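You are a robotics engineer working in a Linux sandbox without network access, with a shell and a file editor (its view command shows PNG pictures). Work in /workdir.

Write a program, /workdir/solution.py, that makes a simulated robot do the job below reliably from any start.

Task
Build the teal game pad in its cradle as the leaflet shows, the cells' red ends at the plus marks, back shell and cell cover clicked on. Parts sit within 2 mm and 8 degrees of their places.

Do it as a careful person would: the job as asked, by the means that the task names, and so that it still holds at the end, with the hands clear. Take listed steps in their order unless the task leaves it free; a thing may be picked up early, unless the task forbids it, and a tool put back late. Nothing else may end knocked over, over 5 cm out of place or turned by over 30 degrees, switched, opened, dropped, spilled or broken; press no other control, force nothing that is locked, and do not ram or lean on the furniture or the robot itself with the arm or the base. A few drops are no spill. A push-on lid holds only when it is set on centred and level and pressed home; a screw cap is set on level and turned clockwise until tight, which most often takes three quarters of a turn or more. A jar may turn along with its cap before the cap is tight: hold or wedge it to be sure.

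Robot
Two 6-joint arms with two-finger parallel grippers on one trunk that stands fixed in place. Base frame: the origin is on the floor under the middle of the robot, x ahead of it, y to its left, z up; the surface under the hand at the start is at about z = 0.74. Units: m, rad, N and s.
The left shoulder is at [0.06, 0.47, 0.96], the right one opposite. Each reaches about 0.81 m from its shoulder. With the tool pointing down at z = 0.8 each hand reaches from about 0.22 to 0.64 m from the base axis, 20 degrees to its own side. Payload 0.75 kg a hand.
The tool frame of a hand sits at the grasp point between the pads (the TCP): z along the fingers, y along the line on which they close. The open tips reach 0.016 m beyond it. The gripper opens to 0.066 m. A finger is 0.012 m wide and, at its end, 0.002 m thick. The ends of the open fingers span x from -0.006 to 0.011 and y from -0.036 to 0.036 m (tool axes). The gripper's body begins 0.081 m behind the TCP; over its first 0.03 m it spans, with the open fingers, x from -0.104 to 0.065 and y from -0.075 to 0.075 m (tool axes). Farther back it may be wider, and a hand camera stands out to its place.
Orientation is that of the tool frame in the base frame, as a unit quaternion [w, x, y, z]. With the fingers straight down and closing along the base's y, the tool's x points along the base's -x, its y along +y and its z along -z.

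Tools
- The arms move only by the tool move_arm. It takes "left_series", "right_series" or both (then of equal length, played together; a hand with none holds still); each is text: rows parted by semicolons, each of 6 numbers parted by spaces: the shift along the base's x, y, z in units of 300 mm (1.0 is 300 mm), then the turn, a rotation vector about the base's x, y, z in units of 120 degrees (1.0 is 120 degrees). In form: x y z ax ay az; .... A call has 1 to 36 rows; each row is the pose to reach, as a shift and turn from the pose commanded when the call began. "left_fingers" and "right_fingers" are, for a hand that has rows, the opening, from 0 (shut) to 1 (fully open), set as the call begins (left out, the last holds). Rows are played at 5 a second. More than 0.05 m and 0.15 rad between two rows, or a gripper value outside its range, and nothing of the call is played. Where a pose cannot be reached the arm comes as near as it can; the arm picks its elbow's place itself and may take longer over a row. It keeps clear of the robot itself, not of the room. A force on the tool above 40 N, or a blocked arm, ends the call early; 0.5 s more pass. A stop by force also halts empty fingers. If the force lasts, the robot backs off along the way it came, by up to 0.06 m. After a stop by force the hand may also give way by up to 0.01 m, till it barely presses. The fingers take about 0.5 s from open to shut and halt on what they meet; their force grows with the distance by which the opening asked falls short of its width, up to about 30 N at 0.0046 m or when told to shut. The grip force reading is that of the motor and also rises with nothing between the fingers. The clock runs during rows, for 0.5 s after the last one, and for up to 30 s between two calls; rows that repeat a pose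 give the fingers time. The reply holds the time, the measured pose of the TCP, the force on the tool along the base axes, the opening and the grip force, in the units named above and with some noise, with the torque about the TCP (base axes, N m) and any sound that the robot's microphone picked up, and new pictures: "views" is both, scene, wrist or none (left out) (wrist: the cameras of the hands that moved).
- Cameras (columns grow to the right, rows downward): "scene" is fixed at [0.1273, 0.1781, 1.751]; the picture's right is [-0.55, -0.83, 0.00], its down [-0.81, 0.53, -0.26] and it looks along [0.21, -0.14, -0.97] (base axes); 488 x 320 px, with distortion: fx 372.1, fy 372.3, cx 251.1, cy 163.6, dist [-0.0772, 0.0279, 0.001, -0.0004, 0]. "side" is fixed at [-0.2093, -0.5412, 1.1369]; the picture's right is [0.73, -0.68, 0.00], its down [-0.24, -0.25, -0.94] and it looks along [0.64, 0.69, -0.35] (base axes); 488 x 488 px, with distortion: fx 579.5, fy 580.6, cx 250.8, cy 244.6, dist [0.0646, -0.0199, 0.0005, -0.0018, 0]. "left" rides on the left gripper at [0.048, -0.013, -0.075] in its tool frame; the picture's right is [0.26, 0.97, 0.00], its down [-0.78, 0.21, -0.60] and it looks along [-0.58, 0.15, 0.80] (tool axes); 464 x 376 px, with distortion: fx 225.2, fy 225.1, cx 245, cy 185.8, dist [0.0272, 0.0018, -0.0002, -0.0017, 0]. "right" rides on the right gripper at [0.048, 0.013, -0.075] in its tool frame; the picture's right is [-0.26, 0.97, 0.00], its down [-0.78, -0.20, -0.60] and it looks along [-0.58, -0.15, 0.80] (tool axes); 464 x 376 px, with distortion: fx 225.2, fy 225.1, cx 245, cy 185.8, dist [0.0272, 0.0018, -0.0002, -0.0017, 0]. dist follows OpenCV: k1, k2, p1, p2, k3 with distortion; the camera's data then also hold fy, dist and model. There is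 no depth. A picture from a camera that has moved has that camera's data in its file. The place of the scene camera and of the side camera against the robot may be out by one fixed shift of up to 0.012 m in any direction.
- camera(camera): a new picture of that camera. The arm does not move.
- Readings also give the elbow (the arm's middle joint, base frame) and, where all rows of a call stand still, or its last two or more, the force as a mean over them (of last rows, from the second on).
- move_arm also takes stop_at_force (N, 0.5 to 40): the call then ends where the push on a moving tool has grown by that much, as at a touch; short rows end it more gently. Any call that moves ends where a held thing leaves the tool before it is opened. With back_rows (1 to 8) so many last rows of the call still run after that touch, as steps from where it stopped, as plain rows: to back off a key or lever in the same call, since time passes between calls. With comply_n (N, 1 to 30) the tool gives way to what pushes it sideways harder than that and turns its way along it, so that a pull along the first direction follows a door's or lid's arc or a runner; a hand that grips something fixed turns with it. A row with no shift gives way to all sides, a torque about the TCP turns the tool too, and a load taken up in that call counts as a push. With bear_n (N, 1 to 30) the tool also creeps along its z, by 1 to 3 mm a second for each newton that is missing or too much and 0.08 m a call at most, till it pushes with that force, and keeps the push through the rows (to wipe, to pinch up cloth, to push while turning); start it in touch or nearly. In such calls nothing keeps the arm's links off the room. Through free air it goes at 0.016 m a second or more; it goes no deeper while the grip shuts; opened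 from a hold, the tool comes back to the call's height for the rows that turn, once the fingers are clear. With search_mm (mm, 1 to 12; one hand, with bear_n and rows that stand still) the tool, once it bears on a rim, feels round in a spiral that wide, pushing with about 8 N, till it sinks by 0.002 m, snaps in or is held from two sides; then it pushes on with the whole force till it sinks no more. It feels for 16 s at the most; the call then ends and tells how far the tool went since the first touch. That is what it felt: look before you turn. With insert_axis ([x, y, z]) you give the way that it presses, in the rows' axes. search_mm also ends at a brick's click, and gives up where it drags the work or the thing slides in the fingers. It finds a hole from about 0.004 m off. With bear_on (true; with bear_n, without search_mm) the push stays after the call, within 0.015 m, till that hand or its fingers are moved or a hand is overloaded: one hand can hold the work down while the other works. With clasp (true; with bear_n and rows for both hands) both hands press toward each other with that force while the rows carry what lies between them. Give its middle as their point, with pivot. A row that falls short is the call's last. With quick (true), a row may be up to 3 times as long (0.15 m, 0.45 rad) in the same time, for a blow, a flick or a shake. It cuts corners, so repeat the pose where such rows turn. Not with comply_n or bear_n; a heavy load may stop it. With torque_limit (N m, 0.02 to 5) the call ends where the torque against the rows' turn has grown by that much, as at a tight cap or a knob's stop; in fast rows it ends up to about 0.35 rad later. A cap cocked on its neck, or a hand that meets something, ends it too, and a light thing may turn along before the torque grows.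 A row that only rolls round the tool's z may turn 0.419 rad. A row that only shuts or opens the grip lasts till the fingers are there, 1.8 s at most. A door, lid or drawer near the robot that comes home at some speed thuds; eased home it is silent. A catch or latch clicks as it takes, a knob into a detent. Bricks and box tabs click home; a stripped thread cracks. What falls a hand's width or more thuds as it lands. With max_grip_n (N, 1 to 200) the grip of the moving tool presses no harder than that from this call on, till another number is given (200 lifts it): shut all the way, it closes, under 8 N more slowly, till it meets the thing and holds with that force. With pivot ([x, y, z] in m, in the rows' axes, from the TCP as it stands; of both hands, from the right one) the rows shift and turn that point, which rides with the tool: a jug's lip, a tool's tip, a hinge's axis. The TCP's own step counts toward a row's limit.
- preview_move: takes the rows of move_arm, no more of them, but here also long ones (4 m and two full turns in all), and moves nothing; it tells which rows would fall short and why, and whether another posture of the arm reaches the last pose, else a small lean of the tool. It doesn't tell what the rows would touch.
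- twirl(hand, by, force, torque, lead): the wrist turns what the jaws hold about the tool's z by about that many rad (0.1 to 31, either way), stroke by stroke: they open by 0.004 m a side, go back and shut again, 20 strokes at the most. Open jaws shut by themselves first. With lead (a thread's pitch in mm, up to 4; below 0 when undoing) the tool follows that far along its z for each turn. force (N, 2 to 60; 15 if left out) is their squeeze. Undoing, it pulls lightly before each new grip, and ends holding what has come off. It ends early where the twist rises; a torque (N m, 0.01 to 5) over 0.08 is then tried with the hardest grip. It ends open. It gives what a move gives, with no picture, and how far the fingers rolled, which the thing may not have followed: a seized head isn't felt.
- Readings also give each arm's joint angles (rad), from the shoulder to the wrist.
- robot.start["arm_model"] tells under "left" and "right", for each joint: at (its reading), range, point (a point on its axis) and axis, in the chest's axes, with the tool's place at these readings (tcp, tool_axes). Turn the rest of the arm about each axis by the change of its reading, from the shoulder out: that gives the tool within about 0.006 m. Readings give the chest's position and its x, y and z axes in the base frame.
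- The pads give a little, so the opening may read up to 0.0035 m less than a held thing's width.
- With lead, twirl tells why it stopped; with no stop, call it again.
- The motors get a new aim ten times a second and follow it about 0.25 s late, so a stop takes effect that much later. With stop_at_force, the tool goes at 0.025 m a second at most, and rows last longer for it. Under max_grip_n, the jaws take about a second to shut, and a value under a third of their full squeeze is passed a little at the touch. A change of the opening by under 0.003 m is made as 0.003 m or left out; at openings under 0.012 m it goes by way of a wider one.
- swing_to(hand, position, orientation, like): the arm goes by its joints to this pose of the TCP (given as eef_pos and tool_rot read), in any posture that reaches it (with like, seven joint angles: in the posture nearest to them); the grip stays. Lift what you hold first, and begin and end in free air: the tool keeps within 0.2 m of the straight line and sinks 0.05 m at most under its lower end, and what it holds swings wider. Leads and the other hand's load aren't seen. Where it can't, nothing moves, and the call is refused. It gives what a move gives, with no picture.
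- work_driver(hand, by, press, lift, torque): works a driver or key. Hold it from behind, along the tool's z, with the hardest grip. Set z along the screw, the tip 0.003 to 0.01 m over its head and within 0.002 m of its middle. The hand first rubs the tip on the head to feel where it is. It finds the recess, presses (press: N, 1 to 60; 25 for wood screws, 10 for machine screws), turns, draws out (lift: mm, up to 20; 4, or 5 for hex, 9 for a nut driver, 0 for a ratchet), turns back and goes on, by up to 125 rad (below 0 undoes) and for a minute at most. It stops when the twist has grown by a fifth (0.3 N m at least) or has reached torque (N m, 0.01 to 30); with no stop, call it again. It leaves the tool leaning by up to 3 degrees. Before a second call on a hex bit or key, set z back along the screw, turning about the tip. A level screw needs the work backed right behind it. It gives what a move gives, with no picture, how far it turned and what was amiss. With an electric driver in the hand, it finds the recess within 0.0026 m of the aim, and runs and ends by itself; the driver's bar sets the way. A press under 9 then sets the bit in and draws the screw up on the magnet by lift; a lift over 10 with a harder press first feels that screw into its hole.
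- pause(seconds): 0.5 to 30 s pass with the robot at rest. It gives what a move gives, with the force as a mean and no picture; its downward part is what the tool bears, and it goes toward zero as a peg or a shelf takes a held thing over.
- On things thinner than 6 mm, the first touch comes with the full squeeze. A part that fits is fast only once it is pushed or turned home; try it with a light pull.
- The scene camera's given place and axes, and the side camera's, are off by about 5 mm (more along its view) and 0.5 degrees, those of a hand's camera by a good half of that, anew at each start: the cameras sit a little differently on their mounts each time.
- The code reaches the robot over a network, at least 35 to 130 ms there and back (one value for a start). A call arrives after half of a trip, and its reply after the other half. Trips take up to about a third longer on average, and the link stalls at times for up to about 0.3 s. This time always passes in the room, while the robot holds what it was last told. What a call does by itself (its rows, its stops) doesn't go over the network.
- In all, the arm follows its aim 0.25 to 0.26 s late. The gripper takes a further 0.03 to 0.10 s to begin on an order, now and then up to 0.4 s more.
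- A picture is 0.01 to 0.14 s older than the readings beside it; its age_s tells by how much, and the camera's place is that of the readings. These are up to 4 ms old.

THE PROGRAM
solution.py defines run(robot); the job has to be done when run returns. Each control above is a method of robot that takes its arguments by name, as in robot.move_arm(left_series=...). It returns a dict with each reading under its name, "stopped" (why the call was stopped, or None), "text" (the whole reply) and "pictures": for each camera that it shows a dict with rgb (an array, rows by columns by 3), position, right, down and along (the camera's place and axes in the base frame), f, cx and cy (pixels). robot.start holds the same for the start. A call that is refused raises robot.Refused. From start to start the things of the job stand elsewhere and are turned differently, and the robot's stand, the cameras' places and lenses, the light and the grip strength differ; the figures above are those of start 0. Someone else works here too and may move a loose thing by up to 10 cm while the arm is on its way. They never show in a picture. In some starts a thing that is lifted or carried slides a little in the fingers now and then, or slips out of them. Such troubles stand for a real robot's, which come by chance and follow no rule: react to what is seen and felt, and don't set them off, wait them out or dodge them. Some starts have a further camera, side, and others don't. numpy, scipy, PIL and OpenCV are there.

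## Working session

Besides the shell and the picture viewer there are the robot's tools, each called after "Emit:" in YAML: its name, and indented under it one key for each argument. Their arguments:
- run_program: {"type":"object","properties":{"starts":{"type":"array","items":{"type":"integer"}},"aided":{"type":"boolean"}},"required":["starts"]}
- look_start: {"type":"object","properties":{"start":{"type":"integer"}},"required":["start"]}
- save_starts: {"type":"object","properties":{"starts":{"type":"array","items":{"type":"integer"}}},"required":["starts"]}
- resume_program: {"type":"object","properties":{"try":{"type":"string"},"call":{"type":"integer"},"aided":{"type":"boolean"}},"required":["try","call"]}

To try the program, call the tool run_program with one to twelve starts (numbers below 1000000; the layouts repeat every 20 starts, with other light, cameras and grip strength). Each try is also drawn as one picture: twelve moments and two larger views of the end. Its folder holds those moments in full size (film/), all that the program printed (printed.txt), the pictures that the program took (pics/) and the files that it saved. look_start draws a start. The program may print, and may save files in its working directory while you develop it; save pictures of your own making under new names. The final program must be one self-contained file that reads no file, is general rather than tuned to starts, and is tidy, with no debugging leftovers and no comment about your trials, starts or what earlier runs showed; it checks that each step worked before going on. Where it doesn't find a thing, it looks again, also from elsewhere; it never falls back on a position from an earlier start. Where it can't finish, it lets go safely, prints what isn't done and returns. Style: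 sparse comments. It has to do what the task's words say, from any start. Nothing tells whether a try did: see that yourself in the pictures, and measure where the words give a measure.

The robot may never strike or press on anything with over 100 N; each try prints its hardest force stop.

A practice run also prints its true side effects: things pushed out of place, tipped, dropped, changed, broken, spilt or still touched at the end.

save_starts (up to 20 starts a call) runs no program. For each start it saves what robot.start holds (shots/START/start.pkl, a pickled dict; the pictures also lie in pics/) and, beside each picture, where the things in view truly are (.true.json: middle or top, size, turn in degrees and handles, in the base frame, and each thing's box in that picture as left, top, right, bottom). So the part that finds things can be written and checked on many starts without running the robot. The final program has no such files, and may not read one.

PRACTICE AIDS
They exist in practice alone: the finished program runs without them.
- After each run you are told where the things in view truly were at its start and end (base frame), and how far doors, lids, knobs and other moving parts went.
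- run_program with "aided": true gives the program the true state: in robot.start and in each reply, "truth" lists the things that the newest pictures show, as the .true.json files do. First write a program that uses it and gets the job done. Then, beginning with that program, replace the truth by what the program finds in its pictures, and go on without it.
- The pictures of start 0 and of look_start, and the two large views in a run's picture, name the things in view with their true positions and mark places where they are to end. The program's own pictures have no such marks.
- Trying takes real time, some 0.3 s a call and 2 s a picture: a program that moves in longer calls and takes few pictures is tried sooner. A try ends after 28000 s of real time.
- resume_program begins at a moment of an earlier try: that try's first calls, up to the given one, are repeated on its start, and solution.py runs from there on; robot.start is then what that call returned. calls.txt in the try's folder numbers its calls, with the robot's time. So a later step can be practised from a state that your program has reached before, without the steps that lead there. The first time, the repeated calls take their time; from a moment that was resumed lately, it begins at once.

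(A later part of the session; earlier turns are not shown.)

```bash
cd /workdir; wc -l src/*.py dev/*.py; cat build.sh
```

```text
   225 src/a_geometry.py
   214 src/b_arm.py
   203 src/c_vision.py
    87 src/d_fingers.py
   162 src/e_parts.py
    46 src/f_calibration.py
   141 src/g_planning.py
   259 src/h_search.py
   380 src/i_job.py
    44 dev/cal9.py
     8 dev/data.py
    22 dev/det.py
    30 dev/e1.py
    19 dev/e2.py
    27 dev/e3.py
    60 dev/e4.py
    49 dev/e5.py
   104 dev/eng.py
    51 dev/fingerfit.py
    34 dev/kin.py
    89 dev/lib0.py
    41 dev/logs.py
    43 dev/models.py
    23 dev/ortho.py
    21 dev/plot.py
    60 dev/rec.py
    47 dev/shellfit.py
    22 dev/show.py
    35 dev/sv.py
    16 dev/t1.py
     5 dev/t10.py
     9 dev/t11.py
    32 dev/t12.py
    46 dev/t13.py
     3 dev/t14.py
    24 dev/t15.py
     7 dev/t16.py
    29 dev/t17.py
    18 dev/t18.py
    11 dev/t19.py
    15 dev/t2.py
    27 dev/t20.py
    15 dev/t21.py
     9 dev/t22.py
     7 dev/t23.py
     9 dev/t24.py
    15 dev/t25.py
    14 dev/t26.py
     6 dev/t27.py
    16 dev/t28.py
    10 dev/t29.py
     6 dev/t3.py
    12 dev/t30.py
    26 dev/t31.py
     9 dev/t32.py
     9 dev/t33.py
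     3 dev/t34.py
    11 dev/t35.py
    12 dev/t36.py
     7 dev/t37.py
    11 dev/t38.py
     4 dev/t39.py
     8 dev/t4.py
    18 dev/t40.py
    26 dev/t41.py
    15 dev/t42.py
    20 dev/t43.py
    15 dev/t44.py
    17 dev/t5.py
    36 dev/t6.py
    14 dev/t7.py
    18 dev/t8.py
    33 dev/t9.py
    13 dev/v8.py
   132 dev/x1.py
    36 dev/x2.py
    16 dev/x3.py
    38 dev/x4.py
    43 dev/x5.py
    28 dev/x6.py
  3525 total
#!/bin/bash
cd /workdir; cat src/*.py dev/rec.py "$@" > solution.py; python -c "import ast;ast.parse(open('solution.py').read())"
```

```bash
cd /workdir; cat src/a_geometry.py src/b_arm.py
```

```text
"""Builds the teal game pad in its cradle. Lengths are in mm, poses are 4x4 matrices."""
import contextlib
import itertools
from dataclasses import dataclass
from functools import cached_property

import cv2
import numpy as np
from scipy.spatial import ConvexHull, cKDTree
from scipy.spatial.transform import Rotation

X, Y, Z = np.eye(3)
TABLE = 740.0


# ---------------------------------------------------------------- geometry

def unit(v):
    v = np.asarray(v, float)
    return v / np.maximum(np.linalg.norm(v, axis=-1, keepdims=True), 1e-12)


def spin(vector):
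    return cv2.Rodrigues(np.asarray(vector, float))[0]


def spin_of(matrix):
    return Rotation.from_matrix(matrix[:3, :3]).as_rotvec()


def pose(at=(0, 0, 0), turn=None):
    T = np.eye(4)
    T[:3, 3] = at
    if turn is not None:
        T[:3, :3] = turn
    return T


def turned(axis, degrees, at=(0, 0, 0)):
    return pose(at, spin(np.asarray(axis, float) * np.radians(degrees)))


def inverse(T):
    return pose(-T[:3, :3].T @ T[:3, 3], T[:3, :3].T)


def carry(T, points):
    return np.asarray(points, float) @ T[:3, :3].T + T[:3, 3]


def carry_all(poses, points):
    return points @ np.swapaxes(poses[:, :3, :3], 1, 2) + poses[:, None, :3, 3]


def lifted(T, height):
    T = T.copy()
    T[..., 2, 3] += height
    return T


def nudged(T, step):
    """T shifted by step[:3] and turned about its own origin by step[3:], in the outer frame's axes."""
    return pose(T[:3, 3] + step[:3], spin(step[3:]) @ T[:3, :3])


def shifted(T, shift):
    return pose(T[:3, 3] + shift, T[:3, :3])


def difference(A, B):
    """The step that nudges B onto A."""
    return np.r_[A[:3, 3] - B[:3, 3], spin_of(A[:3, :3] @ B[:3, :3].T)]


def angle(a, b):
    return np.degrees(np.arccos(np.clip(unit(a) @ unit(b), -1, 1)))


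def levelled(T):
    return turned(Z, heading(T), T[:3, 3])


def heading(T):
    return np.degrees(np.arctan2(T[1, 0], T[0, 0]))


def disc(diameter, x=0.0, y=0.0):
    a = np.linspace(0, 2 * np.pi, 32, endpoint=False)
    return np.c_[np.cos(a), np.sin(a)] * diameter / 2 + (x, y)


def rect(length, width, x=0.0, y=0.0, corner=0.0):
    signs = np.array([(1, 1), (-1, 1), (-1, -1), (1, -1)])
    centres = signs * (length / 2 - corner, width / 2 - corner) + (x, y)
    if not corner:
        return centres
    a = np.radians(np.arange(4)[:, None] * 90 + np.linspace(0, 90, 7))
    return (centres[:, None] + corner * np.stack([np.cos(a), np.sin(a)], -1)).reshape(-1, 2)


def plus(length, width, x=0.0, y=0.0):
    arm = np.array([(length, -width), (length, width), (width, width)]) / 2
    return np.vstack([arm @ spin(Z * k * np.pi / 2)[:2, :2].T for k in range(4)]) + (x, y)


@dataclass
class Prism:
    outline: np.ndarray
    low: float
    high: float
    colour: str
    holes: tuple = ()
    drawn: str = 'all'


class Shape:
    """A rigid thing as a stack of prisms: its solid, its edges and points on its skin."""
    CELL = 0.2

    def __init__(self, *prisms, spacing=1.0):
        self.prisms, self.spacing = prisms, spacing
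        flat = np.vstack([p.outline for p in prisms])
        self.levels = np.unique([(p.low, p.high) for p in prisms])
        self.low = np.r_[flat.min(0), self.levels[0]]
        self.high = np.r_[flat.max(0), self.levels[-1]]
        self.middle = (self.low + self.high) / 2
        self.radius = np.linalg.norm(self.high - self.middle)
        self._fill()
        self._trace()

    def _fill(self):
        size = np.ceil((self.high - self.low)[:2] / self.CELL).astype(int) + 5
        self.grid = np.zeros((len(self.levels) + 1, size[1], size[0]), np.uint8)
        for index, p in enumerate(self.prisms, 1):
            mask = np.zeros(self.grid.shape[1:], np.uint8)
            for ring, value in [(p.outline, 1)] + [(hole, 0) for hole in p.holes]:
                corners = ((ring - self.low[:2]) / self.CELL + 2) * 16
                cv2.fillPoly(mask, [np.round(corners).astype(np.int32)], value, shift=4)
            first, last = np.searchsorted(self.levels, (p.low, p.high)) + 1
            self.grid[first:last, mask > 0] = index

    def inside(self, points):
        """The number of the prism at each point, or 0."""
        cell = (points[..., :2] - self.low[:2]) / self.CELL + 2.5
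        column = np.clip(cell[..., 0].astype(int), 0, self.grid.shape[2] - 1)
        row = np.clip(cell[..., 1].astype(int), 0, self.grid.shape[1] - 1)
        return self.grid[np.searchsorted(self.levels, points[..., 2]), row, column]

    def _along(self, a, b):
        n = max(1, round(np.linalg.norm(b - a) / self.spacing))
        return a + (b - a) * ((np.arange(n) + 0.5) / n)[:, None]

    def _trace(self):
        rows = []

        def add(a, b, first, second, smooth):
            points = self._along(a, b)
            rows.append(np.c_[points, np.tile(np.r_[unit(b - a), first, second, smooth], (len(points), 1))])

        for p in self.prisms:
            for ring in [p.outline] + [hole[::-1] for hole in p.holes] if p.drawn != 'none' else []:
                after = np.roll(ring, -1, 0)
                outward = np.cross(unit(np.c_[after - ring, np.zeros(len(ring))]), Z)
                for a, b, out, before in zip(ring, after, outward, np.roll(outward, 1, 0)):
                    add(np.r_[a, p.high], np.r_[b, p.high], Z, out, False)
                    if p.drawn == 'all':
                        add(np.r_[a, p.low], np.r_[b, p.low], -Z, out, False)
                    if p.drawn == 'all' and p.high - p.low > 1.7:
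                        add(np.r_[a, p.low], np.r_[a, p.high], before, out, before @ out > 0.9)
        rows = np.vstack(rows)
        points, first, second, smooth = rows[:, :3], rows[:, 6:9], rows[:, 9:12], rows[:, 12] > 0
        sides = np.stack([a * first + b * second for a in (1, -1) for b in (1, -1)])
        around = self.inside(points + 0.4 * sides)
        filled = (around > 0).sum(0)
        colours = np.array([''] + [p.colour for p in self.prisms])[around]
        painted = (filled == 2) & np.any([(colours[k] != colours[3]) & (around[k] > 0) for k in range(3)], 0)
        self.kept = np.where(smooth, around[0] == 0, (filled % 2 == 1) | painted)
        free = unit(np.where(smooth[:, None], sides[0], (sides * (around == 0)[..., None]).sum(0)))
        self.all_points = points
        self.points, self.tangents, self.first, self.second, self.smooth, self.free = (
            a[self.kept] for a in (points, rows[:, 3:6], first, second, smooth, free))

    @cached_property
    def skin(self):
        """Points about a millimetre apart on the surface, their normals and the numbers of their prisms."""
        counts = np.ceil((self.high - self.low) / 0.9).astype(int)
        lines = [np.linspace(a + 0.15, b - 0.15, n + 1) for a, b, n in zip(self.low, self.high, counts)]
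        lattice = np.stack(np.meshgrid(*lines, indexing='ij'), -1)
        number = self.inside(lattice)
        empty = np.pad(number == 0, 1, constant_values=True)
        sides = [(sign * np.eye(3)[k], np.roll(empty, -sign, k)[1:-1, 1:-1, 1:-1]) for k in range(3) for sign in (1, -1)]
        outer = (number > 0) & np.any([free for _, free in sides], 0)
        return lattice[outer], unit(sum(np.outer(free[outer], way) for way, free in sides)), number[outer]

    @cached_property
    def corners(self):
        return np.array([(*xy, z) for p in self.prisms for xy in p.outline for z in (p.low, p.high)])

    @cached_property
    def centroid(self):
        xy = (np.indices(self.grid.shape[:0:-1]).T - 2) * self.CELL + self.low[:2]
        slabs = [(layer > 0, a, b) for layer, a, b in zip(self.grid[1:], self.levels, self.levels[1:])]
        return np.average([(*xy[solid].mean(0), (a + b) / 2) for solid, a, b in slabs], 0,
                          [solid.sum() * (b - a) for solid, a, b in slabs])

    def hides(self, points, eye):
        """Which points the solid hides from the eye, all in the shape's frame."""
        way = unit(eye - points)
        way = np.where(abs(way) < 1e-9, 1e-9, way)
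        spans = (np.stack([self.low, self.high])[:, None] - points) / way
        near, far = np.maximum(spans.min(0).max(1), 0), spans.max(0).min(1)
        hidden = np.zeros(len(points), bool)
        k = np.flatnonzero(far > near)
        if len(k):
            steps = int(np.clip((far - near)[k].max() / 0.6, 2, 70))
            t = near[k, None] + (far - near)[k, None] * np.linspace(0, 1, steps) ** 1.3
            hidden[k] = self.inside(points[k, None] + way[k, None] * t[..., None]).any(1)
        return hidden

    def facing(self, eye):
        """Indices of the edge points that can be seen from the eye."""
        way = eye - self.points
        contour = ((way * self.first).sum(1) > 0) != ((way * self.second).sum(1) > 0)
        k = np.flatnonzero((contour | ~self.smooth) & (abs((unit(way) * self.tangents).sum(1)) < 0.95))
        return k[~self.hides(self.points[k] + 0.45 * self.free[k], eye)]


# ---------------------------------------------------------------- arms

UPPER_ARM, ELBOW_BEND, FOREARM, HAND = np.hypot(300, 60), np.arctan2(60, 300), 300.0, 199.8
LOWEST = np.array([-3.0, -1.5, 0.58, -2.9, 0.2, -3.05])
HIGHEST = np.array([3.0, 1.2, 2.9, 2.9, 2.15, 3.05])
FULL_GAP = 66.0
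SAFE_HEIGHT = 803.0
DRIFT_STEP = np.repeat([3, 0.015], 3)
DOWN = np.diag([-1.0, 1.0, -1.0])


class Setback(Exception):
    """Something went otherwise than planned; the step is tried anew."""


def about(axis, angles):
    return Rotation.from_rotvec(np.multiply.outer(np.ravel(angles), axis)).as_matrix().reshape(np.shape(angles) + (3, 3))


def aimed(at, yaw=0.0, lean=0.0):
    """A tool pose with the fingers down, leaning away from the camera's side, turned about the vertical."""
    return pose(at, spin(Z * np.radians(yaw)) @ spin(-Y * np.radians(lean)) @ DOWN)


class Arm:
    """One arm: its kinematics with their calibration, and moves that allow for sag and friction."""

    def __init__(self, robot, side):
        self.robot, self.side = robot, side
        self.sign = -1 if side == 'left' else 1
        self.shoulder = np.array([60.0, -470.0 * self.sign, 960.0])
        along = unit([-0.577, -0.1528 * self.sign, 0.8024])
        right = unit(np.cross(along, Z))
        self.nominal_mount = pose((48.2, 12.7 * self.sign, -74.7), np.c_[right, np.cross(along, right), along])
        self.mount = self.nominal_mount.copy()
        self.errors = np.zeros(6)
        self.encoder_bias = np.zeros(6)
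        self.drift, self.drift_doubt = np.zeros(6), 1.0
        self.home = aimed((270, -330 * self.sign, 960))
        self.mat = np.array([500.0, 0.0])
        self.opening = FULL_GAP
        self.load = self.hold = None
        self.note(robot.start)
        self.lose_aim()

    def forward(self, q):
        q = np.moveaxis(np.asarray(q, float), -1, 0)
        base = about(Z, self.sign * q[0])
        forearm = base @ about(Y, q[1] + q[2])
        R = forearm @ about(Z, self.sign * q[3]) @ about(Y, q[4]) @ about(Z, self.sign * q[5])
        T = np.zeros(R.shape[:-2] + (4, 4))
        T[..., :3, :3], T[..., 3, 3] = R, 1
        T[..., :3, 3] = self.shoulder + base @ about(Y, q[1]) @ (60, 0, 300) + FOREARM * forearm[..., 2] + HAND * R[..., 2]
        return T

    def backward(self, T):
        wrist = T[..., :3, 3] - HAND * T[..., :3, 2] - self.shoulder
        yaw = np.arctan2(wrist[..., 1], wrist[..., 0])
        cosine = ((wrist ** 2).sum(-1) - UPPER_ARM ** 2 - FOREARM ** 2) / (2 * UPPER_ARM * FOREARM)
        elbow = np.arccos(np.clip(cosine, -1, 1))
        upper = (np.arctan2(np.hypot(wrist[..., 0], wrist[..., 1]), wrist[..., 2])
                 - np.arctan2(FOREARM * np.sin(elbow), UPPER_ARM + FOREARM * np.cos(elbow)))
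        M = np.swapaxes(about(Z, yaw) @ about(Y, upper + elbow), -1, -2) @ T[..., :3, :3]
        return np.stack([self.sign * yaw, upper - ELBOW_BEND, elbow + ELBOW_BEND,
                         self.sign * np.arctan2(M[..., 1, 2], M[..., 0, 2]), np.arccos(np.clip(M[..., 2, 2], -1, 1)),
                         self.sign * np.arctan2(M[..., 2, 1], -M[..., 2, 0])], -1)

    def tool_at(self, q):
        return self.forward(q + self.errors)

    def joints_for(self, T):
        return self.backward(T) - self.errors

    @property
    def tool(self):
        return self.tool_at(self.q)

    @staticmethod
    def play(q):
        """How far the joints sag behind their aim, and the half width of their friction bands."""
        forearm = np.sin(q[1] + q[2])
        lever = 0.6 * np.sin(q[1] + ELBOW_BEND) + 0.3 * forearm
        return (np.array([0, 7.2 + 26.7 * lever, 10.4 * forearm - 3.7, 0, 1, 0]) / 1000,
                np.array([2.5, 10.5 + 14.5 * lever, 7.3, 3, 3.8, 2.5]) / 1000)

    def note(self, reply):
        self.reply = reply
        self.gap = 1000 * reply[self.side + '_finger_gap']
        self.force = np.array(reply[self.side + '_force'])
        encoders = np.delete(reply[self.side + '_joint angles'], 2)
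        shot = (reply.get('pictures') or {}).get(self.side)
        self.picture = Picture(shot) if shot else None
        if shot:
            self.q = self.backward(self.picture.read @ inverse(self.nominal_mount))
            self.encoder_bias += 0.3 * (self.q - encoders - self.encoder_bias)
            self.picture.q, self.picture.gap, self.picture.arm = self.q, self.gap, self
            self.picture.pose = self.tool @ self.mount
            mask_fingers(self.picture, self.mount, self.gap)
        else:
            self.q = encoders + self.encoder_bias
        return self.picture

    def swing(self, q):
        """Goes by the joints; this also makes the commanded pose known."""
        T = nudged(self.forward(q), -self.drift)
        turn = Rotation.from_matrix(T[:3, :3]).as_quat(scalar_first=True)
        self.note(self.robot.swing_to(hand=self.side, position=list(T[:3, 3] / 1000), orientation=list(turn),
                                      like=list(np.insert(q, 2, 0))))
        self.aim, self.astray = np.array(q), False

    def lose_aim(self):
        self.aim, self.astray = self.q - self.play(self.q)[0], True

    def leads(self, path):
        """The aims that bring the joints along the path."""
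        sag, band = self.play(self.q)
        lead, before, aims = np.clip(self.aim + sag - self.q, -band, band), self.q, []
        for q in path:
            sag, band = self.play(q)
            lead = np.clip(lead + 10 * (q - before), -band, band)
            aims.append(q - sag + lead)
            before = q
        return aims

    def play_rows(self, aims, opening=None, look=False, **options):
        """Plays joint aims as rows, with more rows between those that lie too far apart."""
        rows, before = [], self.aim
        for aim in aims:
            for n in itertools.count(1):
                steps = before + np.outer(np.arange(n + 1) / n, aim - before)
                poses = self.forward(steps)
                if all((np.linalg.norm(difference(B, A).reshape(2, 3), axis=1) < (48, 0.147)).all()
                       for A, B in zip(poses, poses[1:])):
                    break
            rows += zip(steps[1:], poses[1:])
            before = aim
        if opening is not None:
            self.opening = float(np.clip(opening, 0, FULL_GAP))
            options[self.side + '_fingers'] = self.opening / FULL_GAP
        while rows:
            batch, rows = rows[:36], rows[36:]
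            start = self.forward(self.aim)
            scale = np.repeat([300, np.radians(120)], 3)
            options[self.side + '_series'] = ';'.join(
                ' '.join(f'{x:.7f}' for x in difference(T, start) / scale) for _, T in batch)
            self.note(self.robot.move_arm(views='wrist' if look and not rows else 'none', **options))
            self.aim = batch[-1][0]
            if self.reply['stopped'] or any('out of reach' in key for key in self.reply):
                trace('stopped', self.reply['stopped'], [v for k, v in self.reply.items() if 'of reach' in k])  # dev
                self.lose_aim()
                raise Setback(f"the {self.side} arm stopped: {self.reply['stopped'] or 'out of reach'}")

    def follow(self, path, rest=1, free=True, **options):
        """Moves along a path of joint angles; in free air it learns from where the arm ends up."""
        aims, before = self.leads(path), self.tool
        self.play_rows(aims + aims[-1:] * rest, **options)
        record(self, path, free)  # dev
        self.drift_doubt += 0.03 + (0.03 * np.linalg.norm(difference(self.tool, before) * np.repeat([1, 200], 3))) ** 2
        if free:
            gain = min(self.drift_doubt / (self.drift_doubt + 0.25), 0.8)
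            change = np.clip(gain * difference(self.forward(self.q), self.forward(path[-1])), -DRIFT_STEP, DRIFT_STEP)
            self.drift, self.drift_doubt = self.drift + change, 0.25 * gain
            self.aim = self.aim + self.joint_step(self.aim, change)

    def stay(self, rows=1, **options):
        self.play_rows([self.aim] * rows, **options)

    def joint_step(self, q, change):
        here = self.forward(q)
        by_joint = np.array([difference(T, here) for T in self.forward(q + 1e-5 * np.eye(6))]).T * 1e5
        return np.linalg.solve(by_joint, change)

    def line(self, T, step=12.0, start=None):
        """Joints along a straight way to T."""
        start = self.tool if start is None else start
        way = difference(T, start)
        n = int(max(np.linalg.norm(way[:3]) / step, np.linalg.norm(way[3:]) / 0.1)) + 1
        return list(self.joints_for(np.array([nudged(start, way * (k + 1) / n) for k in range(n)])))

    def arc(self, q, start):
        """Joints along the way to q in joint space."""
        way = difference(self.tool_at(q), self.tool_at(start))
        n = int(max(np.linalg.norm(way[:3]) / 36, abs(q - start).max() / 0.125, np.linalg.norm(way[3:]) / 0.125)) + 1
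        return [start + (q - start) * (k + 1) / n for k in range(n)]

    def go(self, T, step=6.0, **options):
        self.follow(self.line(T, step), **options)

    def headroom(self, T):
        """How far the hand and its load would be above the safe height."""
        points = [BODY, on_fingers(finger_section(TIP[2]), FULL_GAP).reshape(-1, 3)]
        if self.load:
            points.append(carry(self.hold, self.load.kind.shape.corners))
        return carry(T, np.vstack(points))[:, 2].min() - SAFE_HEIGHT

    def travel(self, T, **options):
        """Up, across and down to T."""
        up, over = (lifted(U, max(0, -self.headroom(U))) for U in (self.tool, T))
        if self.astray:
            with contextlib.suppress(Setback):
                self.go(lifted(up, 20), 10, free=False)
            self.swing(np.clip(self.aim, LOWEST + 0.02, HIGHEST - 0.02))
            up = self.tool
        path = self.line(up, 15)
        for q in self.arc(self.joints_for(over), path[-1]):
            U = self.tool_at(q)
            q[1] += min(0, self.headroom(U)) / np.linalg.norm(U[:2, 3] - self.shoulder[:2])
            path.append(q)
        self.follow(path + self.line(T, 12, over), **options)

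    def holds(self, width):
        return width - 4.5 < self.gap < width + 1.5
```

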